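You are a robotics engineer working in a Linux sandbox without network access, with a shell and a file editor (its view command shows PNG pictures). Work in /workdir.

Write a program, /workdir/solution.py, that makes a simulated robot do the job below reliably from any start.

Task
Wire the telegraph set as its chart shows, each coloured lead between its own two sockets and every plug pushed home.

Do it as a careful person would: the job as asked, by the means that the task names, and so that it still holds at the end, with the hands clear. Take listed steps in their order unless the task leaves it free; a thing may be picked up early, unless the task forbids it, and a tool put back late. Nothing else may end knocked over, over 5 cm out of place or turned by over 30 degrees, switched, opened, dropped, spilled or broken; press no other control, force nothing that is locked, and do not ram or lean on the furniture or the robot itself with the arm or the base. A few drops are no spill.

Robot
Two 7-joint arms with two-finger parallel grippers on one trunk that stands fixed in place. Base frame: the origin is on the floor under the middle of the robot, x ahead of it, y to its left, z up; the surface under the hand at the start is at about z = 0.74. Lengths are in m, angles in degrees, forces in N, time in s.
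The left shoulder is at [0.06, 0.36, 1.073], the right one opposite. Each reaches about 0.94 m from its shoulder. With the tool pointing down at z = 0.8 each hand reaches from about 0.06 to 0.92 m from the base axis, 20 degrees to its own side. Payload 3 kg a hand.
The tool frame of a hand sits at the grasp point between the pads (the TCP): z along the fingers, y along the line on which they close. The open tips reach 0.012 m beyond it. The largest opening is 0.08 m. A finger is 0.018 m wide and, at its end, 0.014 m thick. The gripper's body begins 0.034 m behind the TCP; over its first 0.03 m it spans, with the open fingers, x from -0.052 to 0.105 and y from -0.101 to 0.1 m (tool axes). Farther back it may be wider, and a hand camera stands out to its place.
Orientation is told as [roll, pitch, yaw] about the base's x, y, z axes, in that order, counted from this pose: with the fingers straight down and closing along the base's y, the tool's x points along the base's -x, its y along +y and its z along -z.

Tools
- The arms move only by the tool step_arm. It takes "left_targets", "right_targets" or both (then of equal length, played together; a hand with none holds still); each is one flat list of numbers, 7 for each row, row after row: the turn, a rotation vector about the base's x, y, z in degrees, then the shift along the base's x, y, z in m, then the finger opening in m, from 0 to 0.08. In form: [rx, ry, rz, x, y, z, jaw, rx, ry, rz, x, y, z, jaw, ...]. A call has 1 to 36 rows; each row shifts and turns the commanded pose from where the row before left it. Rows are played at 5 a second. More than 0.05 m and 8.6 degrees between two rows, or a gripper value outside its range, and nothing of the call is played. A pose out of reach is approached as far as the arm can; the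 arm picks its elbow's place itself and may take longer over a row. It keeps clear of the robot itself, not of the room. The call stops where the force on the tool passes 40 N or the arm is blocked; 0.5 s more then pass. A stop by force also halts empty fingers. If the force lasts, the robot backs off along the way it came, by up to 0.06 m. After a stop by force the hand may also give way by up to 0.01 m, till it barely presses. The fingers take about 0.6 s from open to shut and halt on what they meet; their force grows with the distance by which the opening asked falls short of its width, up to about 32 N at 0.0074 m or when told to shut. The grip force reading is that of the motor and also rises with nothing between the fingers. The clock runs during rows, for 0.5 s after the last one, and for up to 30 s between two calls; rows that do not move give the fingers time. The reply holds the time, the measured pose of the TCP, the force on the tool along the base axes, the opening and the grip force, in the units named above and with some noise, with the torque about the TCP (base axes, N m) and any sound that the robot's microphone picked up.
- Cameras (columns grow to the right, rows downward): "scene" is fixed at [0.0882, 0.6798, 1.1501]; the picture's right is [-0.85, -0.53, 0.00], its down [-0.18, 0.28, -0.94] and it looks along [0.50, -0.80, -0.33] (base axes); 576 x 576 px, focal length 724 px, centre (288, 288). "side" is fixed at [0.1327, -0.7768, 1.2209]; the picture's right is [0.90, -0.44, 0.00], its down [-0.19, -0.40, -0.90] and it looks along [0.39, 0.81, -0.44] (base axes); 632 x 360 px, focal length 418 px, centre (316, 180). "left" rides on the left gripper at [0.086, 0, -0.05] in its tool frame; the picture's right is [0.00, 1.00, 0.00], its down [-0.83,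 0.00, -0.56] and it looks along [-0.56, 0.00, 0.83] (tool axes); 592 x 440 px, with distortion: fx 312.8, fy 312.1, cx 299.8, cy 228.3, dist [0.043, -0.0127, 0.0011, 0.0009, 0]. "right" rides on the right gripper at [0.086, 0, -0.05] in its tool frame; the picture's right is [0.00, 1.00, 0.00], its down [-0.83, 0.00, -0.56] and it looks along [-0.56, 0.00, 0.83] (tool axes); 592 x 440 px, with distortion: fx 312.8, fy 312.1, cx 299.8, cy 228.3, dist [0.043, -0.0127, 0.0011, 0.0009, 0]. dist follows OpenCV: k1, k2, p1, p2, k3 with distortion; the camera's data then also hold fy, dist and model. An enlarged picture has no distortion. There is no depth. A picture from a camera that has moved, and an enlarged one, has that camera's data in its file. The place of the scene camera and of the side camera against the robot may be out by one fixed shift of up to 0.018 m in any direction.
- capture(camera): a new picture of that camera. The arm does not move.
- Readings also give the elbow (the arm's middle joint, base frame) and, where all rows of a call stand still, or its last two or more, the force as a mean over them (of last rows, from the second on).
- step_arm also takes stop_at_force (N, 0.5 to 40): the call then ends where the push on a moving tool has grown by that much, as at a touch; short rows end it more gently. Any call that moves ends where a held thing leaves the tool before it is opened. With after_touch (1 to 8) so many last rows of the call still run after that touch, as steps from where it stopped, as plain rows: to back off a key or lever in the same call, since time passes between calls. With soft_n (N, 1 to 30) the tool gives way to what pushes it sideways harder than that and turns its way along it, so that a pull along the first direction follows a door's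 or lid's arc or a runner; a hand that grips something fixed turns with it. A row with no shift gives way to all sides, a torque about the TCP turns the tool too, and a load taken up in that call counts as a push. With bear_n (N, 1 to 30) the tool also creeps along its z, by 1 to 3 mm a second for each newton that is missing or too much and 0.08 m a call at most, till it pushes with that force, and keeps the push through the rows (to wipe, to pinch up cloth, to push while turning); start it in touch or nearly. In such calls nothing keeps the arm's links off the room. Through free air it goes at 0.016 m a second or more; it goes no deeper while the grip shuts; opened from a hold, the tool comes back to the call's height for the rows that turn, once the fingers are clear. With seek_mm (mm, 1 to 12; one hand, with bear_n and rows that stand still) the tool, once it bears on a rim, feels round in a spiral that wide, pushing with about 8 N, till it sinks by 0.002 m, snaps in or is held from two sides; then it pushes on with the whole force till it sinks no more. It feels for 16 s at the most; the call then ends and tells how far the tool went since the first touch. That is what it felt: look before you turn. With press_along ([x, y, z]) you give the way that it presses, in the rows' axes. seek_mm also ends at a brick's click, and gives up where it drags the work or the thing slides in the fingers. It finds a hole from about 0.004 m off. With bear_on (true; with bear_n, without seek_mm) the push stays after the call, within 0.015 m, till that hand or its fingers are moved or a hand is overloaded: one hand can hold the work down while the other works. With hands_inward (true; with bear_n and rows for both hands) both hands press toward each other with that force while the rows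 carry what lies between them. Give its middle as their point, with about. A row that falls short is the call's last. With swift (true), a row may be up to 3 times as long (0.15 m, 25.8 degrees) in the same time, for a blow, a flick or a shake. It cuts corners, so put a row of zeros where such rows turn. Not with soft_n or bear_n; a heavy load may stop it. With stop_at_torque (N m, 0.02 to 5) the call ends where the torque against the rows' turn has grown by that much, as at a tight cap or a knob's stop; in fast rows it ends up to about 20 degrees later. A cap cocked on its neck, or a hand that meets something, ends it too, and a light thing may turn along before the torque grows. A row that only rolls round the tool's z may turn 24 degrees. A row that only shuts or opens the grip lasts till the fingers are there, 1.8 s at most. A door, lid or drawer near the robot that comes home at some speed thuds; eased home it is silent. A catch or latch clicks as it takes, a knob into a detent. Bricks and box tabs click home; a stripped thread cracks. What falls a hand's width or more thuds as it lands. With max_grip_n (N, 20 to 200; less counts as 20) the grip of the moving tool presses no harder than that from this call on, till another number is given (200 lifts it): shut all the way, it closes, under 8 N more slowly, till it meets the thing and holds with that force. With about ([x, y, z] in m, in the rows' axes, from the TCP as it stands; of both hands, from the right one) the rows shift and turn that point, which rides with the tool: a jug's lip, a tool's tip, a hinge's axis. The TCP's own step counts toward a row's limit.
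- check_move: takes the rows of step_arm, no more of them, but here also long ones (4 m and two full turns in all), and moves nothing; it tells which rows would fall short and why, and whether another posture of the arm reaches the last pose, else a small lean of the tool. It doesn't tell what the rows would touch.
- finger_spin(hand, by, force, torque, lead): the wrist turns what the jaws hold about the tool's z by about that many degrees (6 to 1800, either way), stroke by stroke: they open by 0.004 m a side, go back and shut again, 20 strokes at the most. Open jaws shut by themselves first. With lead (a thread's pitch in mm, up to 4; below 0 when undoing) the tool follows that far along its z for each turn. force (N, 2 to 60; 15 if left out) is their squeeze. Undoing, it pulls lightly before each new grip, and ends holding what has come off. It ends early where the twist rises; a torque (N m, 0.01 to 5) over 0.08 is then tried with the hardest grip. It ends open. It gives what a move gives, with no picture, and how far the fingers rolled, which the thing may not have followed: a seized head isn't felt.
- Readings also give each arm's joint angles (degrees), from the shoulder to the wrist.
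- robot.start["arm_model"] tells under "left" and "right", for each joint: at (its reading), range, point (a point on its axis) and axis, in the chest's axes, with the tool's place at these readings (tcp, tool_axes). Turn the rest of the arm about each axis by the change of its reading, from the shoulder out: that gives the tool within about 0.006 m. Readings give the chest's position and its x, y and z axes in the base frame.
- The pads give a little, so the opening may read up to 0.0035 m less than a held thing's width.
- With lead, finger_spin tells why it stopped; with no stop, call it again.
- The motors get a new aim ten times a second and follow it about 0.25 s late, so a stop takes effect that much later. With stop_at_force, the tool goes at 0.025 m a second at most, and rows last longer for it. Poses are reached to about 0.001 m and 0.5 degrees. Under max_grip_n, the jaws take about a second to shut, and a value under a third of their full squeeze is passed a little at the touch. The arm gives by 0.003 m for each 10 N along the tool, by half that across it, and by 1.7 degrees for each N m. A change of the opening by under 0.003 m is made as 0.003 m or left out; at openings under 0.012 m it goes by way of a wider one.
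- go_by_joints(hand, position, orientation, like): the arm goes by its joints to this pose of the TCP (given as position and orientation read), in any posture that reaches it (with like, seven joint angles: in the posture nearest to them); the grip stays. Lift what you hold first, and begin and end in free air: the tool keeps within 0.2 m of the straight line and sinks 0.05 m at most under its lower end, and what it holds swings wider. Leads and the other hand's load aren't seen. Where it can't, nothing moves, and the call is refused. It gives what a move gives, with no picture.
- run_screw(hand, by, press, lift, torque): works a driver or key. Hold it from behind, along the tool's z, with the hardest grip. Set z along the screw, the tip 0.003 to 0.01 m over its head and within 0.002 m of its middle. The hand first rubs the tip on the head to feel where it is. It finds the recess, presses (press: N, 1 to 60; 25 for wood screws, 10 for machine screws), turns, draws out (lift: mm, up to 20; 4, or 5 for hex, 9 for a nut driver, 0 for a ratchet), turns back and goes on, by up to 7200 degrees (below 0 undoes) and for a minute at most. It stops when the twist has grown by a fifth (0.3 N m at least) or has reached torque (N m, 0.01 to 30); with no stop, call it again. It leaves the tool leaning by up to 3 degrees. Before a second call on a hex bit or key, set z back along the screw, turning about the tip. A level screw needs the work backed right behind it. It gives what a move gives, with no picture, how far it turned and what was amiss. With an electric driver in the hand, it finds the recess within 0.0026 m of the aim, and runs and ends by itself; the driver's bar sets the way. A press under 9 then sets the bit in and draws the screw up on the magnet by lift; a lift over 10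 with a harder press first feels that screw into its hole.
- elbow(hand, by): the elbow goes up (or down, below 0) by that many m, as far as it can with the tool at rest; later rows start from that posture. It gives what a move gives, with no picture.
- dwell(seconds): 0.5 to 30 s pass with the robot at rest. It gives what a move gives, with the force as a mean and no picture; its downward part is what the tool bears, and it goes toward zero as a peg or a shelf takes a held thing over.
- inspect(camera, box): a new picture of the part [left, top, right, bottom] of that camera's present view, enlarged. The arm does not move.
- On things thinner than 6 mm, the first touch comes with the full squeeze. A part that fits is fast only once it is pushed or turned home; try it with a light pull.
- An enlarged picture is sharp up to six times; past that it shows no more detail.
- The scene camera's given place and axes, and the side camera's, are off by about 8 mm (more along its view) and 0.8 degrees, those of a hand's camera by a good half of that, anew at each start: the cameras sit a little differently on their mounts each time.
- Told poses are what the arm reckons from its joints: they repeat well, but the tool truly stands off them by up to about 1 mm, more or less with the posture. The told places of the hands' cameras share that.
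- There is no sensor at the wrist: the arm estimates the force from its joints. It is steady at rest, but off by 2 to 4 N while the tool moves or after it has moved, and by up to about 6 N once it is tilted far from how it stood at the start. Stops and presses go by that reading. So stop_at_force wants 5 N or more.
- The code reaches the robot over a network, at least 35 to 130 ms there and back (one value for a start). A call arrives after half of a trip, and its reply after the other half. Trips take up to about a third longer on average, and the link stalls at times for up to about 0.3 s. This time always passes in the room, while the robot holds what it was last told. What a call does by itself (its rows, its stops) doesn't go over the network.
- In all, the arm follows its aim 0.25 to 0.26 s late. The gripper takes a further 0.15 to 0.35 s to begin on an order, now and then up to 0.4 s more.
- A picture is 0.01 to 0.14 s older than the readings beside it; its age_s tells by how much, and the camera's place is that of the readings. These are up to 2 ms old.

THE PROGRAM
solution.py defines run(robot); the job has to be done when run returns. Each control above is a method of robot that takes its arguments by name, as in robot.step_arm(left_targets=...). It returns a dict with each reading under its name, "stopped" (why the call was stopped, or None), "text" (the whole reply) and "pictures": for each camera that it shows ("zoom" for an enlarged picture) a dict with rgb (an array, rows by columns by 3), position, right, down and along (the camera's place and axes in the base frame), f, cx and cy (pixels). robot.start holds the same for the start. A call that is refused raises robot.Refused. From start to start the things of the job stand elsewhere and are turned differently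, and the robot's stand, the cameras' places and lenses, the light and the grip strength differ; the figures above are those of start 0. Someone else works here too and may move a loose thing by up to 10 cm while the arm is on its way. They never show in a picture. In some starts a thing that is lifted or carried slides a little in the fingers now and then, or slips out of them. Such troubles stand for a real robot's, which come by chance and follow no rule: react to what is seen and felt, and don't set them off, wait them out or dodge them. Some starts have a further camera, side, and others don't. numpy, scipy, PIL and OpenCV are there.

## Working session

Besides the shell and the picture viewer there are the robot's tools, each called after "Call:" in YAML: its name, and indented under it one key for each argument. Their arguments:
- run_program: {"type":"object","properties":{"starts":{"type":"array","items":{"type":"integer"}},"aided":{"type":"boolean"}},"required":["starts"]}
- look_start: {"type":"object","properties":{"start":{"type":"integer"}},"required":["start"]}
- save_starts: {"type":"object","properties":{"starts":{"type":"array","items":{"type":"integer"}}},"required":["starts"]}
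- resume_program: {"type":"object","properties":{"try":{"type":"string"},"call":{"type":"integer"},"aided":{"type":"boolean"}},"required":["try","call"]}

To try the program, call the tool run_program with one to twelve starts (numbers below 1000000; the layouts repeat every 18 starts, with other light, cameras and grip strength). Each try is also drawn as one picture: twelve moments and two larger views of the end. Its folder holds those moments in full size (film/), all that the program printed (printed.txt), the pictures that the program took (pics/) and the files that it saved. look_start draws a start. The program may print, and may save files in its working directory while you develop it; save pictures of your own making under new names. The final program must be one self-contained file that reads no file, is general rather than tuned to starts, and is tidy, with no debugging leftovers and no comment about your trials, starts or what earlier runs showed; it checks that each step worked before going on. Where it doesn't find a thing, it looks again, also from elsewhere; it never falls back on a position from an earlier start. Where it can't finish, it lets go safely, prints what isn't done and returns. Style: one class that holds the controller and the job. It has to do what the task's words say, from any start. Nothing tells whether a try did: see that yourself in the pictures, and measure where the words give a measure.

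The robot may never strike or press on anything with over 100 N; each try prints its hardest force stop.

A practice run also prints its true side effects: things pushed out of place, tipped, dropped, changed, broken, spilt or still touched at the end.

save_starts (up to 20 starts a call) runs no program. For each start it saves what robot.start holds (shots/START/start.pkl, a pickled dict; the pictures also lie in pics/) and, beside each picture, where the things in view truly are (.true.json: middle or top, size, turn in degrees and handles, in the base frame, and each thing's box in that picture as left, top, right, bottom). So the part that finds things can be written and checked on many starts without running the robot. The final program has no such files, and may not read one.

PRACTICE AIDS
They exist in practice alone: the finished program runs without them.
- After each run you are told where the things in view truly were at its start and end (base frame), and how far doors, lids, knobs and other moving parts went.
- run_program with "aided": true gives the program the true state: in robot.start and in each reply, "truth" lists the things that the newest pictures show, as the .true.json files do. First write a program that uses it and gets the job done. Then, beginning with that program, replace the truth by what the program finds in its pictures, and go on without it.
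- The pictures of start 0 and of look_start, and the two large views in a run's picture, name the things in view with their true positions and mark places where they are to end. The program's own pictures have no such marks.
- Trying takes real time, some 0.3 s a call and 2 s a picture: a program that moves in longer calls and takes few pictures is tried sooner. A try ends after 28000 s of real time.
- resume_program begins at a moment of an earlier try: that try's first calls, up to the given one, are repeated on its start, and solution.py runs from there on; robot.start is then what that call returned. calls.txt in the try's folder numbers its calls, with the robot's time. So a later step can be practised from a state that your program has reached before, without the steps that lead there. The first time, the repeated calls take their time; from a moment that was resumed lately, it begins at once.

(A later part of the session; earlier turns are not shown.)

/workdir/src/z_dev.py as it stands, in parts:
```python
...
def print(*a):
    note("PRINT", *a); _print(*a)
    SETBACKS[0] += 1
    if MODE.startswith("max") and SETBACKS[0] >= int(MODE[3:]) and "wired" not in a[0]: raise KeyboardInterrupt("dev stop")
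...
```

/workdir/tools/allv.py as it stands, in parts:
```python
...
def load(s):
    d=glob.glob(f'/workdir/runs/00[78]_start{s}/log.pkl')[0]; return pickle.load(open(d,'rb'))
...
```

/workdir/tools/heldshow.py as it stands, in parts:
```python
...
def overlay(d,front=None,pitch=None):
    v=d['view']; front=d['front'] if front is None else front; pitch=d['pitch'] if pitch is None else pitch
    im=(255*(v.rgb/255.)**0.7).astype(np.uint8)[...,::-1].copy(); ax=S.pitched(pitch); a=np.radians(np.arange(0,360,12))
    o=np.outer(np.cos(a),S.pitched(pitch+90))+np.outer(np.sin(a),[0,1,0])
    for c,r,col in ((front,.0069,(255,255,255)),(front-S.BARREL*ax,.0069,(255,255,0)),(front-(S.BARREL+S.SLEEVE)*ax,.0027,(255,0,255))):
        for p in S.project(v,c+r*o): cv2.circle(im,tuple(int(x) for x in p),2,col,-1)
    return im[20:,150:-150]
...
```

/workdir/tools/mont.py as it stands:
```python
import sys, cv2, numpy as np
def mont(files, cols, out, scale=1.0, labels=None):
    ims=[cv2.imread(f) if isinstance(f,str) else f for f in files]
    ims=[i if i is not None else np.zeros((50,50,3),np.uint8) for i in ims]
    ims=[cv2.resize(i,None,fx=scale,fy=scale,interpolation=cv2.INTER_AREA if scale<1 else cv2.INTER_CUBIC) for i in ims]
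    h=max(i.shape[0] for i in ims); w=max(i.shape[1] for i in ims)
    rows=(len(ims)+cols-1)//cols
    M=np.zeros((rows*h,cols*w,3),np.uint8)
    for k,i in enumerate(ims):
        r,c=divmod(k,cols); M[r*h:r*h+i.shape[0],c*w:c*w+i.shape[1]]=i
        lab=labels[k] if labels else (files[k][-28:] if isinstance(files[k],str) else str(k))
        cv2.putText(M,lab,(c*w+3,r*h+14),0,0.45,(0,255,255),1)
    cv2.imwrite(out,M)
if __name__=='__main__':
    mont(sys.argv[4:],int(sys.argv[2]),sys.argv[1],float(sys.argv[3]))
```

```bash
cd /workdir && sed -n 330,700p src/c_class.py
```

```text
    def map_table(self, views, corner, size, whole=False):
        """A map of the level plane through corner, each cell taken from the nearest camera that sees it."""
        shape = tuple(int(length / CELL) for length in size)
        layers, nearest = np.zeros(shape + (8,), np.float32), np.full(shape, np.inf)
        for view in views:
            images = (*np.moveaxis(colour_scores(view.rgb, self.table_chroma[view.hand]), -1, 0),
                      view.rgb.max(-1) / np.median(view.rgb.max(-1)), *self.masks(view, whole))
            seen = np.dstack([rectify(view, image.astype(np.float32), corner, [0, CELL, 0], [CELL, 0, 0], shape[::-1])
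                              for image in images])
            aside = np.abs(corner[1] + CELL * np.arange(shape[1]) - view.centre[1])
            distance = np.where(seen[..., 7] > 0.99, aside, np.inf)
            layers[distance < nearest] = seen[distance < nearest]
            nearest = np.minimum(distance, nearest)
        is_open = np.isfinite(nearest) & (layers[..., 5] < 0.5)
        scores = layers[..., :4] * is_open[..., None]
        padded = np.where(np.isfinite(nearest)[..., None], np.maximum(layers[..., :4], 0), np.float32(1))
        ridges = cv2.morphologyEx(padded, cv2.MORPH_TOPHAT, disc(11)) * is_open[..., None]
        labels = colour_labels(scores + THIN_BOOST * ridges)
        bulky = np.any([opened(colour_labels(scores) == colour, 9) for colour in range(len(COLOURS))], axis=0)
        return SimpleNamespace(corner=corner, open=is_open, scores=scores, labels=labels, bulky=bulky,
                               light=layers[..., 4], on_set=layers[..., 5] > 0.5, on_plugged=layers[..., 6] > 0.5)

    def survey(self, shift=(0.0, 0.0, 0.0)):
        """Maps the table from above and gives the unfinished leads that show."""
        middle = np.array([self.set_pose[0] - 0.09, self.set_pose[1] / 2, self.table_z]) + shift
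        self.opening = dict.fromkeys(SIDE, 0.002)
        self.look_down_on({hand: middle + [0, 0.21 * side, 0] for hand, side in SIDE.items()}, 0.39, 0.0, 74.0)
        corner = np.array([self.set_pose[0] - 0.38, -0.62, self.table_z + BARREL_RADIUS])
        self.table = self.map_table([self.look(hand) for hand in SIDE], corner, (0.56, 1.24), whole=True)
        self.table.labels[:cells_of(self.table, [self.edge - 0.005, 0, 0])[0][0]] = -1
        self.opening = dict.fromkeys(SIDE, OPENING)
        self.park()
        plugs = [find_plugs(self.table, colour)[:len(self.sockets_for(colour))] for colour in range(len(COLOURS))]
        self.map_obstacles(sum(plugs, []))
        return [self.describe_lead(colour, found) for colour, found in enumerate(plugs)
                if found or len(self.sockets_for(colour)) == 1]

    def map_obstacles(self, plugs):
        """Adds to the map the room that is left by the set, by its wired loops and by other things."""
        table = self.table
        pieces = pieces_of(table.labels >= 0, 7)
        on_leads = np.isin(pieces, [*(pieces[cells_of(table, plug.place)][0] for plug in plugs),
                                    *np.unique(pieces[table.on_plugged])]) & (pieces > 0)
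        odd = ((table.scores.max(-1) > 0.32) | (table.light < 0.25)) & table.open & ~on_leads
        odd[:cells_of(table, [self.edge + 0.008, 0, 0])[0][0]] = False

        places = place_of(table, np.moveaxis(np.indices(odd.shape), 0, -1)) - self.set_pose[:3]
        ahead, left = places @ self.inward, places @ heading(self.set_yaw + 90)
        table.set_room = distance_to((ahead > 0) & (np.abs(left) < BOARD_HALF_WIDTH))
        boxes = (ahead > 0) & (np.abs(left) < BOXES_HALF_WIDTH)
        table.room = distance_to(boxes | opened(odd, 9) & (table.set_room > 0.02))
        in_line = [np.abs(left - SOCKET_Y[socket]) < BARREL_RADIUS for socket in self.plugged]
        table.plug_room = distance_to((ahead > -BARREL - SLEEVE) & np.any([*in_line, ahead > 0.1], axis=0))

        loops = np.zeros(odd.shape, np.uint8)
        for colour in range(len(COLOURS)):
            if not self.sockets_for(colour):
                near = np.hypot(ahead, left - SOCKET_Y[self.sockets_with(colour)].mean()) < LEAD / 2 + 0.03
                cells = np.argwhere(opened(table.labels == colour, 3) & on_leads & near)
                ends = np.column_stack(cells_of(table, socket_places(self.set_pose)[self.sockets_with(colour)]))
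                cv2.fillConvexPoly(loops, cv2.convexHull(np.vstack([cells, ends])[:, ::-1].astype(np.int32)), 1)
        table.loop_room = distance_to(loops > 0)

    def describe_lead(self, colour, plugs):
        """A lead's course and its loose ends: each with its plug, if that shows, and the best grip on that."""
        table = self.table
        sockets = self.sockets_for(colour)
        plugs = sorted(plugs, key=lambda plug: -plug.place[1])
        anchors = [self.at_set(-BARREL - SLEEVE, SOCKET_Y[socket], 0) for socket in self.sockets_with(colour)]
        path = trace_cable(table, colour, *anchors, *(plug.place for plug in plugs))
        plugs += [None] * (len(sockets) - len(plugs))
        ends = [SimpleNamespace(plug=plug, path=course) for plug, course in zip(plugs[::-1], (path[::-1], path))]
        ends.sort(key=lambda end: -end.path[0, 1])
        margin = 0.012 if self.catches[colour] else 0.002
        for end, hand in zip(ends, SIDE):
            hands = self.hands_for(sockets[0]) if anchors else [hand]
            end.grip = end.plug and self.best_grip(self.plug_grips(colour, end.plug, hands))
            end.in_loop = table.loop_room[cells_of(table, end.path[0])][0] < 0.012
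            end.cramped = not end.grip and table.set_room[cells_of(table, end.path[0])][0] < 0.112
            end.under_set = np.flatnonzero(table.set_room[cells_of(table, end.path)] < margin)
        crossing = set(table.labels[cells_of(table, np.vstack([path, (path[1:] + path[:-1]) / 2]))]) - {-1, colour}
        return SimpleNamespace(colour=colour, ends=ends, half_wired=bool(anchors),
                               covered=[other for other in crossing if len(self.sockets_for(other)) == 2],
                               trapped=not anchors and len(ends[0].under_set) > 1)

    # ------------------------------------------------------------------------------ planning grips

    def hands_for(self, socket):
        """The hands that reach a socket, the nearer one first."""
        pose = Pose(self.at_set(-0.018, SOCKET_Y[socket], 0), self.set_yaw, TILT)
        hands = sorted(SIDE, key=lambda hand: -SIDE[hand] * pose.place[1])
        return [hand for hand in hands if self.within_reach(hand, pose)] or hands[:1]

    def room_at(self, pose):
        """The room to spare round a hand that comes down on the table at pose."""
        table, turn = self.table, turn_of(pose)
        body, camera = (cells_of(table, pose.place + turn.apply(part)) for part in (BODY, CAMERA))
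        fingers = cells_of(table, spread(pose.place, pose.yaw, FINGERS))
        rooms = table.room[body], table.plug_room[camera], table.plug_room[fingers], table.set_room[fingers]
        return min(*map(np.min, rooms), pose.place[0] - self.edge) - 0.005

    def clutter(self, table, colour, pose):
        """0 where the fingers come down on bare table, over 1 beside a loose cable, infinite where they cannot."""
        cells = cells_of(table, spread(pose.place, pose.yaw, FINGERS))
        labels = table.labels[cells]
        foreign = (labels >= 0) & (labels != colour)
        aside = np.abs(FINGERS[:, 1])
        wired = any(self.sockets_with(other) for other in set(labels[foreign & (aside < 0.022)]))
        if wired or table.bulky[cells][foreign].any() or (foreign & (aside < 0.005)).sum() > 3:
            return np.inf
        return foreign.any() + foreign.mean()

    def failures_at(self, place):
        return sum(np.linalg.norm((place - failed)[:2]) < 0.012 for failed in self.failed_grips)

    def grips(self, colour, place, yaws, hands, tilts):
        """Possible grips at a place; yaws gives each yaw its cost."""
        failures = self.failures_at(place)
        for hand, (yaw, cost), tilt in product(hands, yaws, tilts):
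            pose = Pose(place, wrist_yaw(hand, yaw), tilt)
            if failures < 2 and self.within_reach(hand, pose) and self.room_at(pose) > 0:
                cost += self.clutter(self.table, colour, pose) + failures
                if np.isfinite(cost):
                    yield Grip(cost + (TILT - tilt) / 100 - 0.2 * SIDE[hand] * place[1], hand, pose)

    def plug_grips(self, colour, plug, hands, tilts=(TILT,), cost=0.0):
        """Grips along a plug or a little aslant, which the closing fingers set right."""
        yaws = [(plug.yaw + slant, cost + abs(slant) / 60) for slant in (0, -9, 9, -18, 18)]
        return self.grips(colour, plug.place - GRIP_BEHIND * heading(plug.yaw), yaws, hands, tilts)

    def cable_grips(self, colour, path, hands):
        """Grips on bare stretches of a cable that face the start of its path, the cheaper the nearer to that."""
        for index in range(8, len(path) // 2, 2):
            along = yaw_of(path[index - 2] - path[index + 2])
            yaws = [(along + slant, index / 20 + abs(slant) / 100) for slant in (0, -20, 20, -40, 40)]
            if self.table.labels[cells_of(self.table, path[index])][0] == colour:
                yield from (grip for grip in self.grips(colour, path[index], yaws, hands, (TILT, 0.0))
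                            if self.clutter(self.table, colour, grip.pose) == 0)

    def best_grip(self, grips):
        """The cheapest of these grips that the arm really gets to."""
        for grip in sorted(grips, key=lambda grip: grip.cost)[:12]:
            if self.can_move({grip.hand: [self.at_height(grip.pose, height) for height in (SAFE_HEIGHT, TIP_DROP)]}):
                return grip
        return None

    def clearance(self, colour):
        """Map of the distance to the leads of the other colours."""
        return distance_to((self.table.labels >= 0) & (self.table.labels != colour))

    def spot_cost(self, hand, place, yaw, clearance):
        """How likely it is that this hand cannot grip a plug that is laid down at about this place."""
        pose = Pose(place, wrist_yaw(hand, yaw), TILT)
        room = self.room_at(pose)
        if room < 0 or not self.within_reach(hand, pose):
            return np.inf
        gaps = clearance[cells_of(self.table, spread(place, yaw, FINGERS))]
        margins = np.array([room, place[0] - self.edge - 0.03, gaps.min()])
        return np.exp(-margins / 0.012).sum() + 5 * np.mean(gaps == 0)

    def best_course(self, hand, options):
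        """Of (cost, poses) pairs, the cheapest poses that the hand can follow."""
        for cost, poses in sorted(options, key=lambda option: option[0])[:25]:
            if np.isfinite(cost) and self.can_move({hand: poses}):
                return poses
        raise RuntimeError("there is no place to lay the lead down")

    # ------------------------------------------------------------------------------ handling leads

    def close_on(self, hand, colour, pose, widths, least=0.0):
        """Comes down at pose and grips, with the tips at least so high; the fingers have to stop within widths."""
        if self.touch_down(hand, pose, 0.0005 if least else 0.001, least):
            self.set_fingers(hand, 0.0)
            if self.grips_within(hand, widths):
                self.holding[hand], self.picked_at[hand] = colour, pose
                return
        self.failed_grips.append(pose.place)
        self.release(hand)
        raise RuntimeError(f"the grip on the {COLOURS[colour]} lead failed")

    def pick_plug(self, colour, grip):
        """Looks at the plug once more from just above it, and takes it."""
        hand, planned = grip.hand, grip.pose
        self.move({hand: [self.at_height(planned, SAFE_HEIGHT)]})
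        view = self.look_closely(hand, planned.place, 0.075)
        close = self.map_table([view], planned.place - [0.07, 0.07, 0], (0.14, 0.14))
        plug = fit_plug(close, colour, planned.place + GRIP_BEHIND * heading(planned.yaw))
        slant = wrap(planned.yaw - plug.yaw)
        pose = planned._replace(place=plug.place - GRIP_BEHIND * heading(plug.yaw),
                                yaw=planned.yaw - slant + np.clip(slant, -18, 18))
        clutter = self.clutter(close, colour, pose)
        if plug.match < 0.6 or abs(slant) > 30 or not np.isfinite(clutter):
            self.failed_grips.append(planned.place)
            raise RuntimeError(f"the {COLOURS[colour]} plug does not lie as it seemed to")
        self.close_on(hand, colour, pose, PLUG_WIDTHS, CABLE_TOP if clutter else 0.0)

    def pick(self, colour, grip, widths):
        self.move({grip.hand: [self.at_height(grip.pose, SAFE_HEIGHT)]})
        self.close_on(grip.hand, colour, grip.pose, widths)

    def carrying(self):
        """The hands that hold a lead off the table."""
        return [hand for hand in self.holding if self.height(hand) > 0.028]

    def release(self, hand):
        self.set_fingers(hand, OPENING)
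        self.holding.pop(hand, None)
        self.rise([hand])

    def lay_down(self, hand, pose):
        self.touch_down(hand, pose)
        self.release(hand)

    def put_back(self):
        """Lays down what the hands hold where they took it, or as near to that as the lead lets them."""
        paths = {hand: [self.at_height(self.picked_at[hand], height)
                        for height in (np.clip(self.height(hand), 0.06, SAFE_HEIGHT), 0.06)]
                 for hand in self.carrying()}
        if paths and self.move(paths, guard=13):
            for hand in paths:
                self.touch_down(hand, self.picked_at[hand])
        self.let_go()

    def let_go(self):
        """Lowers whatever the hands still hold right where they are, opens them and lifts them clear."""
        for hand in self.carrying():
            self.move({hand: [self.at_height(self.pose(hand), 0.02)]}, guard=8)
        for hand in SIDE:
            if abs(self.readings[hand + "_opening"] - OPENING) > 0.004 or self.height(hand) < SAFE_HEIGHT - 0.02:
                self.release(hand)
        self.opening = dict.fromkeys(SIDE, OPENING)

    def draw(self, paths):
        """Moves a held lead, and puts it back if it catches.  A loose one that caught before is pulled harder."""
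        colour = self.holding[next(iter(paths))]
        guard = 11 if self.sockets_with(colour) else min(11 + 3 * self.catches[colour], 22)
        if not self.move(paths, guard=guard):
            self.catches[colour] += 1
            self.failed_grips += [self.picked_at[hand].place for hand in paths]
            self.put_back()
            raise RuntimeError(f"the {COLOURS[colour]} lead is caught")

    def lifted_toward(self, hand, goal, height):
        """The hand's pose at that height and a little nearer to goal, which slackens a cable that leads there."""
        pose = self.pose(hand)
        way = (goal - pose.place) * [1, 1, 0]
        return self.at_height(shifted(pose, way * 0.05 / max(np.linalg.norm(way), 0.05)), height)

    def laying_course(self, start, foot, way, length):
        """Poses that lift a lead till it hangs over foot, turn it about itself, and lay it out from there."""
        def over(distance, height, yaw):
            place = foot + max(distance, OVERHANG) * heading(yaw)
            return self.at_height(Pose(place, yaw, start.tilt), max(height, 0.04))

        return ([self.at_height(start, max(start.place[2] - self.table_z, 0.15))]
                + [over(0.0, LEAD + 0.04, yaw) for yaw in np.linspace(np.clip(start.yaw, -90, 90), way, 5)]
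                + [over(distance, height, way) for distance, height in LAYING_ARC * length])

    def lay_out(self, hand, length=LEAD):
        """Lifts a loose lead, so long behind the hand, clear of the others and lays it on top, its plugs free."""
        colour, side, start = self.holding[hand], SIDE[hand], self.pose(hand)
        clearance = self.clearance(colour)
        options = []
        for ahead, left, slant in product(np.arange(0.04, 0.22, 0.015), np.arange(0.1, 0.4, 0.015), range(-18, 19, 6)):
            foot, way = np.array([self.edge + ahead, side * left, self.table_z]), slant - 90.0 * side
            head = foot + LEAD * heading(way)
            cost = self.spot_cost(hand, foot, way + 180, clearance) + self.spot_cost(OTHER[hand], head, way, clearance)
            if np.isfinite(cost) and self.within_reach(hand, Pose(head, way, TILT)):
                dragged = self.table.loop_room[cells_of(self.table, foot + 0.05 * heading(way))][0]
                cost += np.exp(-dragged / 0.03) + abs(slant) / 200 + abs(foot[1] + head[1]) / 4
                options.append((cost, self.laying_course(start, foot, way, length)))
        self.move({OTHER[hand]: [self.out_of_the_way(OTHER[hand])]})
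        course = self.best_course(hand, options)
        self.draw({hand: course[:2]})
        self.move({hand: course[2:6]}, step=0.02)
        self.move({hand: course[6:7]}, guard=12)
        self.move({hand: course[7:]}, step=0.02)
        self.lay_down(hand, course[-1])
        self.uppermost, self.catches[colour], self.failed_grips = colour, 0, []

    def put_plug_down(self, hand, ahead=0.0):
        """Lays down a half-wired lead's free plug, so far ahead of the hand, where it can be gripped again."""
        colour, start = self.holding[hand], self.pose(hand)
        taker = self.hands_for(self.sockets_for(colour)[0])[0]
        centre = self.at_set(-0.08, SOCKET_Y[self.sockets_with(colour)[0]], 0)
        clearance = self.clearance(colour)
        options = []
        for radius, way, slant in product((0.2, 0.25, 0.29, 0.33), self.set_yaw + np.arange(80, 281, 5),
                                          range(-60, 61, 30)):
            pose = Pose(centre + (radius - ahead) * heading(way), wrist_yaw(hand, way + slant), TILT)
            cost = (self.spot_cost(hand, pose.place, pose.yaw, clearance)
                    + self.spot_cost(taker, pose.place + ahead * heading(pose.yaw), pose.yaw, clearance))
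            cost += np.linalg.norm(pose.place - start.place) + abs(pose.yaw - start.yaw) / 400 + abs(slant) / 100
            options.append((cost, [self.at_height(pose, height) for height in (SAFE_HEIGHT - 0.02, 0.06)]))
        self.move({OTHER[hand]: [self.out_of_the_way(OTHER[hand])]})
        course = self.best_course(hand, options)
        self.draw({hand: [self.lifted_toward(hand, centre, SAFE_HEIGHT - 0.02), *course]})
        self.lay_down(hand, course[-1])
        self.catches[colour], self.failed_grips = 0, []

    def tip_set(self, hand):
        """Pushes on the highest part of the set till its front edge has lifted a little off the table."""
        pose = Pose(self.at_set(*DIAL) - 0.04 * self.inward, self.set_yaw, 35.0)
        self.opening[hand] = 0.012
        self.move({hand: [self.at_height(shifted(pose, -0.04 * self.inward), SAFE_HEIGHT), pose]})
        if self.move({hand: [shifted(pose, 0.04 * self.inward)]}, step=0.002, guard=6):
            raise RuntimeError("the set is not where it seemed to be")
        self.move({hand: [shifted(self.pose(hand), 0.017 * self.inward + 0.007 * UP)]}, step=0.002, guard=30)

    def free_from_set(self, lead):
        """Draws a lead out from under the set while the other hand tips the set off it; False if it has no grip."""
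        colour, grips = lead.colour, []
        for end, hand in zip(lead.ends, SIDE):
            grips += self.cable_grips(colour, end.path[:2 * end.under_set[0]], [hand])
            for turn in (0, 180) if end.plug else ():
                plug = end.plug._replace(yaw=end.plug.yaw + turn)
                grips += self.plug_grips(colour, plug, [hand], (TILT, 0.0), end.under_set[0] / 100 - 1)
        grip = self.best_grip(grips)
        if not grip:
            return False
        hand, other = grip.hand, OTHER[grip.hand]
        self.pick(colour, grip, (CABLE_WIDTHS[0], PLUG_WIDTHS[1]))
        start = self.at_height(self.pose(hand), 0.035)
        way = max((start.place - self.set_pose[:3]) @ self.inward + 0.125, 0.05)
        try:
            self.tip_set(other)
            self.move({hand: [start, shifted(start, -way * self.inward)]}, guard=12)
            self.picked_at[hand] = self.pose(hand)
        finally:
            self.move({other: [shifted(self.pose(other), -0.025 * self.inward)]}, step=0.002)
            self.rise([other])
            self.opening[other] = OPENING
        self.put_back()
        self.catches[colour] = 0
        return True

    def rake(self, colour, end):
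        """Draws a cable away from the set with the fingertips, next to a plug that the hand has no room at."""
        depth, aside = (self.set_pose[:3] - end.path) @ self.inward, end.path @ heading(self.set_yaw + 90)
        for index in range(8, min(len(end.path), 50)):
            stretch = slice(max(0, index - 10), index + 10)
            nearest = depth[stretch][np.abs(aside[stretch] - aside[index]) < 0.018].min()
            start = Pose(end.path[index] + self.inward * (depth[index] - nearest + 0.013), self.set_yaw, 15.0)
            room = self.table.plug_room[cells_of(self.table, spread(start.place, start.yaw, FINGERS))].min()
            blocked = self.failures_at(start.place) or np.isinf(self.clutter(self.table, colour, start))
            if nearest < 0.043 or room < 0.005 or start.place[0] < self.edge + 0.08 or blocked:
                continue
            grip = self.best_grip(Grip(-side * start.place[1], hand, start) for hand, side in SIDE.items())
            if grip:
                hand, stroke = grip.hand, np.clip(0.13 - depth[index], 0.04, 0.1)
                self.opening[hand] = 0.0
                self.move({hand: [self.at_height(start, SAFE_HEIGHT)]})
                if self.touch_down(hand, start, 0.0005):
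                    self.move({hand: [shifted(self.pose(hand), -stroke * self.inward)]}, guard=15)
                    self.move({hand: [shifted(self.pose(hand), 0.008 * self.inward + 0.03 * UP)]})
                else:
                    self.failed_grips.append(start.place)
                self.rise([hand])
                self.opening[hand] = OPENING
                return True
        return False

    def take_loose(self, lead):
        """Grips a loose lead by a plug, or else by its cable, and gives the grip; or rakes it and gives None."""
        colour = lead.colour
        grip = self.best_grip(grip for end in lead.ends if end.plug
                              for grip in self.plug_grips(colour, end.plug, SIDE, (TILT, 0.0), 1.5 * end.in_loop))
        if grip:
            self.pick_plug(colour, grip)
            return grip
```

```bash
cd /workdir && sed -n 700,1050p src/c_class.py; cat src/z_dev.py
```

```text
            return grip
        gaps = distance_to(self.table.bulky & (self.table.labels != colour))
        ends = sorted(lead.ends, key=lambda end: -gaps[cells_of(self.table, end.path[0] - 0.06 * self.inward)][0])
        if any(self.rake(colour, end) for end in ends if end.cramped and not lead.half_wired):
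            return None
        grip = self.best_grip(grip for end in lead.ends for grip in self.cable_grips(colour, end.path, SIDE))
        if grip:
            self.pick(colour, grip, CABLE_WIDTHS)
        elif not any(self.rake(colour, end) for end in ends):
            raise RuntimeError(f"the {COLOURS[colour]} lead cannot be gripped anywhere")
        return grip

    def relay(self, lead):
        """Takes a lead's loose end out from among the other leads and lays it down anew."""
        grip = self.take_loose(lead)
        if not grip:
            return
        ahead = min(LEAD / 2, *(np.linalg.norm(end.path[0] - grip.pose.place) for end in lead.ends))
        if lead.half_wired:
            self.put_plug_down(grip.hand, ahead)
        else:
            self.lay_out(grip.hand, LEAD - ahead)

    # ------------------------------------------------------------------------------ plugging in

    def waiting_pose(self, socket, side=0):
        """A place above the table, in front of a socket or a hand's width to one side of it."""
        pose = Pose(self.at_set(-0.15, SOCKET_Y[socket] + 0.28 * side, 0), self.set_yaw, TILT)
        return self.at_height(pose, SAFE_HEIGHT)

    def lift_by_both_plugs(self):
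        """Lifts the lead up and back, past the loops of wired leads, which slip off it and end up beneath it."""
        middle = np.clip(np.mean([self.pose(hand).place[1] for hand in SIDE]), -0.15, 0.15) - self.set_pose[1]
        lifted, turned = {}, {}
        for hand, side in SIDE.items():
            lifted[hand] = [shifted(self.pose(hand), 0.05 * UP - 0.03 * self.inward),
                            Pose(self.at_set(-0.25, middle + 0.215 * side, 0.22), self.set_yaw + 80.0 * side, TILT)]
            turned[hand] = [Pose(self.at_set(-0.2, middle + 0.15 * side, 0.22), self.set_yaw, TILT)]
        self.draw(lifted)
        self.move(turned, step=0.025)

    def lift_by_one_plug(self, hand, socket):
        goal = self.waiting_pose(socket)
        self.move({OTHER[hand]: [self.out_of_the_way(OTHER[hand])]})
        raised = shifted(self.pose(hand), 0.02 * UP)
        self.draw({hand: [raised, self.lifted_toward(hand, goal.place, SAFE_HEIGHT), goal]})

    def held_plug(self, hand):
        """Front of the held plug's barrel and its pitch, in the hand's frame."""
        if not self.grips_within(hand, PLUG_WIDTHS):
            raise RuntimeError("the plug has slipped in the fingers")
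        view = self.look_closely(hand, self.pose(hand).place - 0.008 * UP, 0.028)
        view.told_centre, view.told_axes = self.camera[hand]
        view.hand_turn = np.eye(3)
        view = remounted(view, self.mount[hand])
        front, pitch, match = fit_held_plug(view, self.table_chroma[hand], self.holding[hand])
        if match < 0.7 or not -36 < pitch < 6 or not 0.008 < front[0] < 0.028:
            raise RuntimeError("the plug sits badly in the fingers")
        return front, pitch

    def aim_at(self, hand, socket):
        """Brings the plug before its socket and gives the socket's place as this hand's camera sees it."""
        other = OTHER[hand]
        aside = self.waiting_pose(socket, SIDE[other]) if other in self.holding else self.out_of_the_way(other)
        to_partner = SOCKET_Y[socket ^ 1] - SOCKET_Y[socket]
        first, second = (Pose(self.at_set(-0.07, SOCKET_Y[socket] + to_partner * share, 0.07), self.set_yaw, TILT)
                         for share in (0.5, -0.5))
        approach = {hand: [self.waiting_pose(socket), first], other: [aside, aside]}
        home = Pose(self.at_set(-0.01, SOCKET_Y[socket], 0.01), self.set_yaw, TILT)
        if not self.can_move({hand: [*approach[hand], home], other: [aside] * 3}):
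            raise RuntimeError(f"the {hand} hand does not reach {SOCKET_NAMES[socket]}")
        for paths in (approach, {hand: [second]}):
            self.move(paths, step=0.025)
            set_pose, (rings,) = self.fit_set([self.look(hand)], 0.007, [0.002, 0.003, 0.002, 0.3, 0.1])
            if socket in rings:
                return socket_places(set_pose)[socket]
        raise RuntimeError(f"{SOCKET_NAMES[socket]} is not to be seen")

    def inch(self, hand, shift, idle):
        """Shifts a plug in its socket, giving way to side loads that would jam it; idle is the reading without load."""
        load = self.readings[hand + "_ft_force"] - idle
        self.nudge(hand, shift + 0.5 * ARM_GIVE * (load - load @ self.inward * self.inward))

    def push_home(self, hand, place, front, sag=0.0):
        """Pushes the held plug into the socket at place, feeling for the hole if need be.

        Once the pin is in, the hand rises by sag, which levels a plug that it holds askew.
        Gives whether it snapped home, the gap that it seems to have left, and the hardest force on the way.
        """
        idle = np.array(self.readings[hand + "_ft_force"])

        def gap():
            return (place - self.pose(hand).place - self.turn(hand).apply(front)) @ self.inward

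        def force():
            return (idle - self.readings[hand + "_ft_force"]) @ self.inward

        if gap() > PIN - 0.003:
            self.move({hand: [shifted(self.pose(hand), (gap() - PIN + 0.006) * self.inward)]}, step=0.001, guard=9)
        if gap() > PIN - 0.0028:
            self.nudge(hand, bear_n=8, seek_mm=5, press_along=self.inward.tolist())
        hardest = 0.0
        for count in range(16):
            if "snap" in self.readings["text"] or gap() < -0.003 or force() > (30 if gap() < 0.009 else 16):
                break
            self.inch(hand, sag / 2 * UP if count < 2 and abs(sag) > 0.001 else 0.0015 * self.inward, idle)
            hardest = max(hardest, force())
        push = Push("snap" in self.readings["text"], gap(), hardest)
        if push.snapped:
            self.nudge(hand, 0.001 * self.inward)
        self.nudge(hand, -ARM_GIVE * max(force() - 3, 0.0) * self.inward)
        return push

    def insert(self, hand, socket):
        """Puts the held plug into a socket.  One that goes in without snapping home is left for a second push."""
        for _ in range(3):
            place = self.aim_at(hand, socket)
            front, pitch = self.held_plug(hand)
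            level = Pose(place, self.set_yaw, np.clip(-pitch, 10.0, 31.0))
            tip = front + PIN * pitched(pitch)
            ready = shifted(level, -turn_of(level).apply(tip) - 0.004 * self.inward)
            approach = [shifted(ready, 0.05 * UP - 0.021 * self.inward), shifted(ready, -0.014 * self.inward), ready]
            there = self.move({hand: approach}, guard=10) and self.move({hand: [ready]}, guard=10)
            push = there and self.push_home(hand, place, front, tip[0] * pitched(pitch + level.tilt)[2])
            inside = there and (push.snapped or push.gap < 0.0005)
            back = shifted(self.pose(hand), -0.03 * self.inward)
            stuck = not inside and not self.move({hand: [back]}, step=0.002, guard=13) and there
            if inside or stuck:
                self.plugged.add(socket)
                if push.snapped:
                    self.seated.add(socket)
                return self.release(hand)
            self.rise([hand])
        raise RuntimeError(f"the plug does not go into {SOCKET_NAMES[socket]}")

    def wire(self, lead):
        """Lifts a lead by its loose plugs and pushes them home, first the one that is the easier to reach."""
        sockets = self.sockets_for(lead.colour)
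        for end in lead.ends:
            self.pick_plug(lead.colour, end.grip)
        jobs = [(end.grip.hand, socket) for end, socket in zip(lead.ends, sockets)]
        if lead.half_wired:
            self.lift_by_one_plug(*jobs[0])
        else:
            self.lift_by_both_plugs()
        self.uppermost, self.failed_grips = lead.colour, []
        for hand, socket in sorted(jobs, key=lambda job: -SIDE[job[0]] * self.at_set(0, SOCKET_Y[job[1]], 0)[1]):
            self.insert(hand, socket)

    def hold_set(self, hand, socket):
        """Presses the set down by the bare front of its top, as near to a socket as the hand there leaves room.

        Gives the poses by which the hand gets away again.
        """
        side = SIDE[hand]
        for out in (0.012, 0.012 + BOX_PITCH):
            course = [Pose(self.at_set(ahead, (out + aside) * side, BOX_TOP + 0.022), self.set_yaw, 38.0)
                      for ahead, aside in ((-0.025, 0.08), (-0.025, 0.0), (0.013, 0.0))]
            if out - side * SOCKET_Y[socket] > 0.23 and self.can_move({hand: course}):
                pressed = shifted(course[-1], -0.014 * UP)
                if self.move({hand: course}, guard=10) and not self.move({hand: [pressed]}, step=0.001, guard=6):
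                    for pull in (0.0, 0.003):
                        self.nudge(hand, -pull * self.inward, bear_n=28, bear_on=True, press_along=(-UP).tolist())
                return [shifted(pose, 0.004 * UP) for pose in course[1::-1]]
        return [self.pose(hand)]

    def push_again(self, socket, gap):
        """Grips a plug that stands in its socket, so far from home, and pushes it in with the set held down."""
        self.pushes[socket] += 1
        hand, helper = ("left", "right") if socket < 4 else ("right", "left")
        place = self.at_set(0, SOCKET_Y[socket], 0)
        pose = Pose(self.at_set(-gap - BARREL / 2 - GRIP_BEHIND, SOCKET_Y[socket], 0.007), self.set_yaw, TILT)
        above = shifted(pose, 0.05 * turn_of(pose).apply(UP) - 0.01 * self.inward)
        self.move({hand: [self.at_height(above, SAFE_HEIGHT)], helper: [self.waiting_pose(socket, SIDE[helper])]})
        if self.move({hand: [above, pose]}, guard=10) and self.move({hand: [pose]}, guard=10):
            self.set_fingers(hand, 0.0)
        if not self.grips_within(hand, PLUG_WIDTHS):
            raise RuntimeError(f"the plug in {SOCKET_NAMES[socket]} cannot be gripped")
        front = self.turn(hand).inv().apply(place - gap * self.inward - self.pose(hand).place)
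        way_back = self.hold_set(helper, socket)
        push = self.push_home(hand, place, front)
        if push.snapped or push.force > FULL_PUSH:
            self.seated.add(socket)
        self.nudge(helper, 0.02 * UP)
        self.move({helper: way_back})
        self.release(hand)
        self.rise([helper])

    def plug_gaps(self):
        """Looks down on the sockets; gives for each plug that shows how far it stands from its place."""
        targets = {hand: self.at_set(-0.015, 0.14 * side, 0) for hand, side in SIDE.items()}
        self.look_down_on(targets, 0.27, self.set_yaw, 80.0)
        gaps = {}
        for (hand, target), sockets in zip(targets.items(), (range(4), range(4, 8))):
            close = self.map_table([self.look_closely(hand, target, 0.15)], target - [0.12, 0.16, 0], (0.24, 0.32))
            for socket in sockets:
                home = self.at_set(-BARREL / 2, SOCKET_Y[socket], 0)
                plug = fit_plug(close, self.wanted[socket], home - 0.003 * self.inward)
                if plug.match > 0.6 and abs(wrap(plug.yaw - self.set_yaw)) < 15:
                    gaps[socket] = (home - plug.place) @ self.inward
        return gaps

    def check_plugs(self):
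        """Looks along the row of plugs; one that is missing or stands out of it no longer counts as home.

        Gives the gap of each plug that is not known to be home.
        """
        gaps = self.plug_gaps()
        if len(gaps) < 5:
            self.set_pose = self.search_for_set()
            gaps = self.plug_gaps()
        if len(gaps) < 5:
            raise RuntimeError("too few plugs show to check them")
        slope, offset, *_ = theilslopes(list(gaps.values()), SOCKET_Y[list(gaps)], method="joint")
        self.set_pose = self.set_pose + [*(-offset * self.inward), np.degrees(slope), 0.0]
        gaps = {socket: gap - offset - slope * SOCKET_Y[socket] for socket, gap in gaps.items()}
        self.seated -= {socket for socket, gap in gaps.items() if gap > 0.0016}
        doubtful = [socket for socket in range(8) if gaps.get(socket, PIN) > 0.005]
        for view in self.view_set() if doubtful else ():
            self.plugged.difference_update(find_rings(view, self.set_pose, doubtful, 0.007))
        self.seated &= self.plugged
        return {socket: max(gaps.get(socket, 0.0), 0.002) for socket in self.plugged - self.seated}

    # ------------------------------------------------------------------------------ the job

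    def exposure(self, lead, other):
        """How many of a lead's loose plugs the other lead would be likely to cover once it is wired."""
        ys = SOCKET_Y[np.equal(self.wanted, other.colour)]
        depth, half_width = (CABLE - np.ptp(ys)) / 2 + 0.06, np.ptp(ys) / 2 + 0.015
        arc = np.linspace(0, np.pi, 30)
        loop = np.column_stack([-depth * np.sin(arc) ** 0.5, ys.mean() + half_width * np.cos(arc), 0 * arc])
        gaps = [np.linalg.norm((set_points(self.set_pose, loop) - end.path[0])[:, :2], axis=1) for end in lead.ends]
        return np.exp(-(np.min(gaps, axis=1) / 0.05) ** 2).sum()

    def is_ready(self, lead):
        """Whether a lead can be lifted by its plugs as it lies, without getting entangled."""
        grips = [end.grip for end in lead.ends]
        if not all(grips) or lead.trapped or self.catches[lead.colour]:
            return False
        if lead.half_wired:
            return True
        free = lead.colour == self.uppermost or not (lead.covered or any(end.in_loop for end in lead.ends))
        return free and np.linalg.norm(grips[0].pose.place - grips[1].pose.place) > 0.36

    def urgency(self, lead, leads):
        """Sort key of the leads: those that must come early go first, then those with the least in their way."""
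        ready, uppermost, moves = self.is_ready(lead), lead.colour == self.uppermost, self.rearranged[lead.colour]
        early = 15 * lead.half_wired + 9 * (uppermost and ready)
        if not self.plugged and moves < 3:
            early += 40 * lead.trapped + 7 * any(end.cramped for end in lead.ends)
        covered = 0 if uppermost else len(lead.covered)
        trouble = sum(end.grip.cost if end.grip else 1.5 for end in lead.ends) + 2 * (not ready)
        harm = sum(self.exposure(other, lead) - self.exposure(lead, other) for other in leads if other is not lead)
        return 10 * covered + trouble + harm + 3 * max(0, moves - 3) - early

    def find_leads(self):
        """Surveys the table, from other places too if a plug does not show; gives the leads in their order."""
        surveys = []
        for shift in ((0, 0, 0), (0.08, 0, 0.04), (-0.06, 0, 0.08)):
            leads = self.survey(shift)
            missing = len(self.free_sockets()) - sum(end.plug is not None for lead in leads for end in lead.ends)
            surveys.append((missing, self.table, leads))
            if not missing:
                break
        _, self.table, leads = min(surveys, key=lambda survey: survey[0])
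        if not leads:
            raise RuntimeError("the remaining leads are not to be seen")
        return sorted(leads, key=lambda lead: self.urgency(lead, leads))

    def next_lead(self):
        """Takes one step on one lead."""
        lead = self.find_leads()[0]
        if self.is_ready(lead):
            self.wire(lead)
        else:
            self.rearranged[lead.colour] += 1
            if not (lead.trapped and self.free_from_set(lead)):
                self.relay(lead)

    def step(self):
        """Does the next thing that needs doing; tells whether there is nothing left to try."""
        if self.edge is None:
            self.calibrate()
        if not self.wanted:
            self.find_chart()
        if self.free_sockets():
            self.check_set()
        if self.free_sockets():
            self.next_lead()
            return False
        proud = [(socket, gap) for socket, gap in self.check_plugs().items() if self.pushes[socket] < MOST_PUSHES]
        if proud and not self.free_sockets():
            self.push_again(*proud[0])
        return not proud and not self.free_sockets()

    def hoist(self, hand):
        """Lifts a lead just before the table's edge, on which an end that hangs over it would catch."""
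        place = self.pose(hand).place
        back = Pose(np.array([self.edge + 0.025, place[1], place[2]]), 0.0, TILT)
        paths = {hand: [back, self.at_height(back, LEAD + 0.04)]}
        self.move({OTHER[hand]: [self.out_of_the_way(OTHER[hand])]})
        if self.can_move(paths):
            self.move(paths, guard=15)

    def stow(self):
        """After a setback, lays down a lead that hangs from one hand so that it can be taken again."""
        lost = [hand for hand in self.holding if self.readings[hand + "_opening"] < CABLE_WIDTHS[0]]
        for hand in lost:
            self.release(hand)
        if self.carrying():
            self.rise(self.carrying())
        if len(self.holding) == 1 and self.carrying():
            (hand, colour), = self.holding.items()
            if self.sockets_with(colour):
                self.put_plug_down(hand)
                return
            if lost:
                self.hoist(hand)
            self.lay_out(hand)

    def attempt(self, action):
        """What the action gives, or None after a setback."""
        try:
            return action()
        except (RuntimeError, ValueError, IndexError, cv2.error, self.robot.Refused) as trouble:
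            print(f"setback: {trouble}")
            return None

    def run(self):
        for _ in range(MOST_STEPS):
            finished = self.attempt(self.step)
            if finished is None:
                for tidying in (self.stow, self.put_back, self.let_go, self.park):
                    self.attempt(tidying)
            elif finished:
                break
        self.attempt(self.park)
        left_over = [name for socket, name in enumerate(SOCKET_NAMES) if socket not in self.seated]
        if left_over:
            print("not done; no plug is known to be home in:", ", ".join(left_over))
        elif not finished:
            print("not done; the plugs could not be checked at the end")
        else:
            print("all four leads are wired as the chart shows, and every plug is home")


def run(robot):
    Wiring(robot).run()


# ================================================================================== development hooks
import pickle, time, traceback, functools, sys
np.set_printoptions(precision=4, suppress=True, linewidth=200)
MODE = "@MODE@"
TRACE = []
def note(*a):
    TRACE.append(" ".join(str(x) for x in a))
class Recorder:
    def __init__(self, robot):
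        self._r = robot; self.Refused = robot.Refused; self.start = robot.start; self.log = [("start", {}, self.pack(robot.start))]; self.t = 0
    @staticmethod
    def pack(reply):
        out = dict(reply)
        if reply.get("pictures"):
            out["pictures"] = {k: {**p, "rgb": cv2.imencode(".png", np.ascontiguousarray(p["rgb"]))[1]} for k, p in reply["pictures"].items()}
        return out
    def __getattr__(self, name):
        def call(**k):
            reply = getattr(self._r, name)(**k)
            self.log.append((name, k, self.pack(reply))); self.t = reply.get("time", self.t)
            if name == "step_arm":
                hs = [h for h in SIDE if h + "_targets" in k or abs(reply[h + "_ft_force"][2]) > 12]; opt = {a: b for a, b in k.items() if not a.endswith("targets") and a != "press_along"}
                extra = [l for l in reply["text"].split("\n") if not l.startswith(("time", "left_", "right_", "chest", "left joints", "right joints", "truth", "stopped"))]
                note(f"      #{len(self.log)-1} t{self.t}", opt or "", *[f"{h[0]} {reply[h+'_position']} {reply[h+'_orientation']} F{reply[h+'_ft_force']} o{reply[h+'_opening']}" for h in hs], reply["stopped"] or "", *extra)
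            elif name == "check_move":
                if "short" in reply["text"]: note("      check:", reply["text"][:130])
            else: note(f"      #{len(self.log)-1} {name} {k}")
            return reply
        return call
def brief(x):
    if isinstance(x, SimpleNamespace):
        if hasattr(x, "ends"): return f"<{COLOURS[x.colour]} cov{x.covered or ''} {'TRAPPED' if x.trapped else ''} " + " ".join(brief(e) for e in x.ends) + ">"
        if hasattr(x, "plug"): return f"[{x.path[0,:2].round(3)} " + (f"{x.plug.yaw:.0f} m{x.plug.match:.2f}" if x.plug else "noplug") + f" L{len(x.path)*5} " + (f"{x.grip.hand[0]} {x.grip.cost:.2f}" if x.grip else "NOGRIP") + (" loop" if x.in_loop else "") + "]"
        return "."
    if isinstance(x, (list, tuple)): return "(" + ", ".join(brief(e) for e in x) + ")"
    if isinstance(x, dict): return "{" + " ".join(f"{k}:{brief(v)}" for k, v in x.items()) + "}"
    if isinstance(x, float): return f"{x:.4g}"
    return str(x)
def traced(f, name):
    @functools.wraps(f)
    def g(*a, **k):
        if name not in QUIET: note(">", name, brief(a[1:] if isinstance(a[0], Wiring) else a))
        t = time.process_time()
        try: r = f(*a, **k)
        except Exception as e:
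            note("!", name, repr(e)); raise
        if name == "best_course": note("< course", brief(r[1]), brief(r[-1]), "cost", sorted(round(float(o[0]), 2) for o in a[2])[:3], len(a[2]))
        elif r is not None: note("<", name, brief(r), f"{time.process_time()-t:.1f}s")
        if name == "calibrate": note("mount", {h: (m * np.repeat([1e3, 57.3], 3)).round(2) for h, m in a[0].mount.items()}, a[0].table_z, a[0].table_chroma, 'edge', a[0].edge)
        return r
    return g
QUIET = {"fit_set", "search_set", "fit_held_plug", "read_chart", "touch_down", "survey", "held_plug", "aim_at", "push_home", "best_course", "put_back", "plug_gaps"}
for n in "calibrate check_set fit_set survey wire relay lay_out free_from_set tip_set hoist rake put_back put_plug_down pick_plug pick insert aim_at push_home touch_down check_plugs plug_gaps push_again hold_set lift_by_both_plugs lift_by_one_plug best_course".split():
    setattr(Wiring, n, traced(getattr(Wiring, n), n))
for n in "search_set read_chart fit_held_plug".split(): globals()[n] = traced(globals()[n], n)
_print = print
SETBACKS = [0]
def print(*a):
    note("PRINT", *a); _print(*a)
    SETBACKS[0] += 1
    if MODE.startswith("max") and SETBACKS[0] >= int(MODE[3:]) and "wired" not in a[0]: raise KeyboardInterrupt("dev stop")
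STATE = "@STATE@"
SNAPS = {}
def state_of(job):
    s = {k: v for k, v in vars(job).items() if k not in ("robot", "table", "views", "readings") and not callable(v)}
    s["picked_at"] = {}
    s["pictures"] = {h: {**p, "rgb": np.zeros(p["rgb"].shape, np.uint8)} for h, p in job.pictures.items() if h in SIDE}
    return s
def run(robot):
    rec = Recorder(robot)
    if STATE:
        import base64, zlib
        job = Wiring.__new__(Wiring); vars(job).update(pickle.loads(zlib.decompress(base64.b64decode(STATE)))); job.robot = rec
        job.readings = robot.start if "left_position" in robot.start else rec.dwell(seconds=0.5)
    else: job = Wiring(rec)
    step = job.step
    def snap_step():
        SNAPS[len(rec.log) - 1] = pickle.dumps(state_of(job)); note("== step at", len(rec.log) - 1)
        if len(SNAPS) > 26: raise KeyboardInterrupt("dev stop")
        return step()
    job.step = snap_step
    try:
        if "experiment" in globals(): experiment(job, rec)
        elif MODE == "look":
            job.calibrate(); job.find_chart(); job.check_set(); job.survey()
        else: job.run()
    except KeyboardInterrupt: pass
    except BaseException:
        note(traceback.format_exc()); _print(traceback.format_exc()[-700:])
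    finally:
        open("trace.txt", "w").write("\n".join(TRACE) + "\n"); pickle.dump(rec.log, open("log.pkl", "wb")); pickle.dump(SNAPS, open("snaps.pkl", "wb"))
        _print("steps:", " ".join(l.split()[1] for l in TRACE if l.startswith("> ") and l.split()[1] in ("wire", "rake", "relay", "tip_set", "unplug", "put_plug_down", "push_again", "pick")))
```

```bash
cd /workdir && cat tools/heldset.py; echo ------; cat tools/heldshow.py; echo ------; cat tools/heldfit.py; ls -la tmp/held.pkl; ls runs | tail -30
```

```text
# collects the logged close-ups of held plugs -> tmp/held.pkl
import sys,glob,re,pickle,os,types; sys.path.insert(0,'/workdir')
import numpy as np, cv2, solution as S
out=[]
for f in sorted(glob.glob('/workdir/runs/0[2-9]*/trace.txt')):
    d=os.path.dirname(f); run=os.path.basename(d)
    L=open(f).read().split('\n')
    if not any(l.startswith('< fit_held') for l in L): continue
    log=pickle.load(open(d+'/log.pkl','rb'))
    if os.path.exists(d+'/snaps.pkl'):
        sn=pickle.load(open(d+'/snaps.pkl','rb'))
        if not sn: continue
        st=pickle.loads(sn[max(sn)])
        if st['wanted'] is None: continue
    else: continue
    last=0
    for i,l in enumerate(L):
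        m=re.match(r'\s+#(\d+) ',l)
        if m: last=int(m.group(1))
        m=re.match(r'> insert \((\w+), (\d)',l)
        if m: hand,sock=m.group(1),int(m.group(2))
        m=re.match(r'< fit_held_plug \(\[(.*?)\], (.*?), (.*?)\)',l)
        if m and log[last][0]=='inspect':
            o=''
            for l2 in L[i+1:i+40]:
                if 'snap' in l2: o='snap'
                if l2.startswith(('< push_home','! ')): break
            p=dict(log[last][2]['pictures']['zoom']); p['rgb']=cv2.imdecode(p['rgb'],1)
            job=S.Wiring.__new__(S.Wiring); vars(job).update(st)
            job.robot=types.SimpleNamespace(inspect=lambda **k:{'pictures':{'zoom':p}})
            v=job.look(hand,[0,0,1,1]); v.told_centre,v.told_axes=job.camera[hand]; v.hand_turn=np.eye(3); v=S.remounted(v,job.mount[hand])
            out.append(dict(name=f'{run}:{last}',view=v,chroma=job.table_chroma[hand],colour=job.wanted[sock],front=np.array(m.group(1).split(),float),pitch=float(m.group(2)),snap=bool(o)))
pickle.dump(out,open('/workdir/tmp/held.pkl','wb')); print(len(out),out[0]['name'],out[0]['view'].rgb.shape)
------
import sys,pickle; sys.path[:0]=['/workdir','/workdir/tools']
import numpy as np, cv2, solution as S
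from mont import mont
def overlay(d,front=None,pitch=None):
    v=d['view']; front=d['front'] if front is None else front; pitch=d['pitch'] if pitch is None else pitch
    im=(255*(v.rgb/255.)**0.7).astype(np.uint8)[...,::-1].copy(); ax=S.pitched(pitch); a=np.radians(np.arange(0,360,12))
    o=np.outer(np.cos(a),S.pitched(pitch+90))+np.outer(np.sin(a),[0,1,0])
    for c,r,col in ((front,.0069,(255,255,255)),(front-S.BARREL*ax,.0069,(255,255,0)),(front-(S.BARREL+S.SLEEVE)*ax,.0027,(255,0,255))):
        for p in S.project(v,c+r*o): cv2.circle(im,tuple(int(x) for x in p),2,col,-1)
    return im[20:,150:-150]
if __name__=='__main__':
    D=pickle.load(open('/workdir/tmp/held.pkl','rb'))
    sel=[d for d in D if d['pitch']<-24.5 or d['pitch']>-7]
    mont([overlay(d) for d in sel],8,'/workdir/tmp/m.png',0.6,[f"{d['name'][1:3]}.{d['name'][9:]} {d['pitch']:.0f}{'s' if d['snap'] else ''}" for d in sel])
------
import sys,pickle; sys.path[:0]=['/workdir','/workdir/tools']
import numpy as np, cv2, solution as S, multiprocessing as mp
from heldshow import overlay; from mont import mont
cv2.setNumThreads(1)
D=pickle.load(open('/workdir/tmp/held.pkl','rb'))
def f(i): d=D[i]; return S.fit_held_plug(d['view'],d['chroma'],d['colour'])
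if __name__=='__main__':
    R=mp.Pool(2).map(f,range(len(D))); pickle.dump(R,open('/workdir/tmp/heldfit.pkl','wb'))
    tip=lambda f,p:f+S.PIN*S.pitched(p)
    dz=np.array([(tip(r[0],r[1])-tip(d['front'],d['pitch']))*1000 for d,r in zip(D,R)]); dp=np.array([r[1]-d['pitch'] for d,r in zip(D,R)])
    print('tip z change',np.percentile(dz[:,2],[1,10,50,90,99]).round(2),'x',np.percentile(dz[:,0],[1,10,50,90,99]).round(2),'pitch',np.percentile(dp,[1,10,50,90,99]).round(1),'match min',min(r[2] for r in R))
    sel=[i for i in range(len(D)) if abs(dp[i])>3.5 or D[i]['name']=='042_start202:468']
    for i in sel: print(D[i]['name'],D[i]['snap'],round(D[i]['pitch'],1),'->',round(R[i][1],1),dz[i].round(1))
    mont([overlay(D[i],*R[i][:2]) for i in sel[:24]],8,'/workdir/tmp/m.png',0.6,[f"{D[i]['name'][1:3]}.{D[i]['name'][9:]} {R[i][1]:.0f}" for i in sel])
-rw-r--r-- 1 agent agent 336185822 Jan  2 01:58 tmp/held.pkl
036_start104
037_start106
038_start106
039_start106
040_start107
041_start104
042_start200
042_start201
042_start202
042_start203
042_start204
042_start205
042_start206
042_start207
042_start208
042_start209
042_start210
042_start211
043_start210
044_start210
045_start210
046_start210
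047_start210
048_start210
049_start202
050_start202
051_start202
052_start202
053_start202
054_start202
```

```bash
cd /workdir && python3 tools/build.py final && nproc && time python3 tools/heldset.py && cat > tools/heldup.py <<'EOF'
import sys,pickle; sys.path[:0]=['/workdir','/workdir/tools']
import numpy as np, cv2, solution as S
from heldshow import overlay; from mont import mont
D=pickle.load(open('/workdir/tmp/held.pkl','rb'))
sel=[d for d in D if d['pitch']>-7.5 or (d['name'].split(':')[0] in('049_start202','050_start202','053_start202') and d['colour']==1)]
for d in sel: print(d['name'],d['snap'],d['front'].round(4),d['pitch'])
mont([overlay(d) for d in sel],6,'/workdir/tmp/m.png',0.8,[f"{d['name'][1:3]}.{d['name'][9:]} {d['pitch']:.0f}{'s' if d['snap'] else ''}" for d in sel])
p=np.array([d['pitch'] for d in D]); print(len(D),np.percentile(p,[0,1,5,25,50,75,95,99,100]))
z=np.array([d['front'][2] for d in D]); print(np.percentile(z,[0,1,5,25,50,75,95,99,100]))
EOF
python3 tools/heldup.py
```

```text
2
436 020_start10:172 (444, 592, 3)
020_start3:392 False [ 0.0158  0.0001 -0.0123] -4.719
021_start46:391 False [ 0.0149  0.0004 -0.0033] 1.427
028_start26:55 False [ 0.0162 -0.     -0.011 ] -7.097
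028_start27:251 True [ 0.0217 -0.     -0.0136] -7.284
035_start106:96 True [ 0.0195 -0.0001 -0.0139] -6.472
042_start202:468 False [ 0.0177 -0.0001 -0.0088] -0.5641
042_start209:288 True [ 0.0186  0.0004 -0.0125] -6.498
049_start202:4 False [ 0.0123  0.     -0.0088] -4.843
049_start202:19 False [ 0.0149  0.     -0.0099] -1.793
049_start202:43 True [ 0.017   0.0003 -0.0107] -10.21
050_start202:4 True [ 0.0151  0.     -0.0106] -7.486
050_start202:27 True [ 0.0161  0.0003 -0.0118] -18.04
053_start202:25 False [ 0.012   0.     -0.0034] 2.52
053_start202:42 False [ 0.0122 -0.0001 -0.0007] 4.977
053_start202:59 False [ 0.0176 -0.0003 -0.007 ] -3.202
436 [-40.6     -29.9645  -22.225   -14.43    -11.775   -11.4175   -9.30075
  -2.28615   4.977  ]
[-0.0224   -0.016895 -0.0149   -0.0126   -0.0119   -0.0113   -0.0098
 -0.007315 -0.0007  ]
real	0m12.415s
user	0m6.146s
sys	0m3.161s
```

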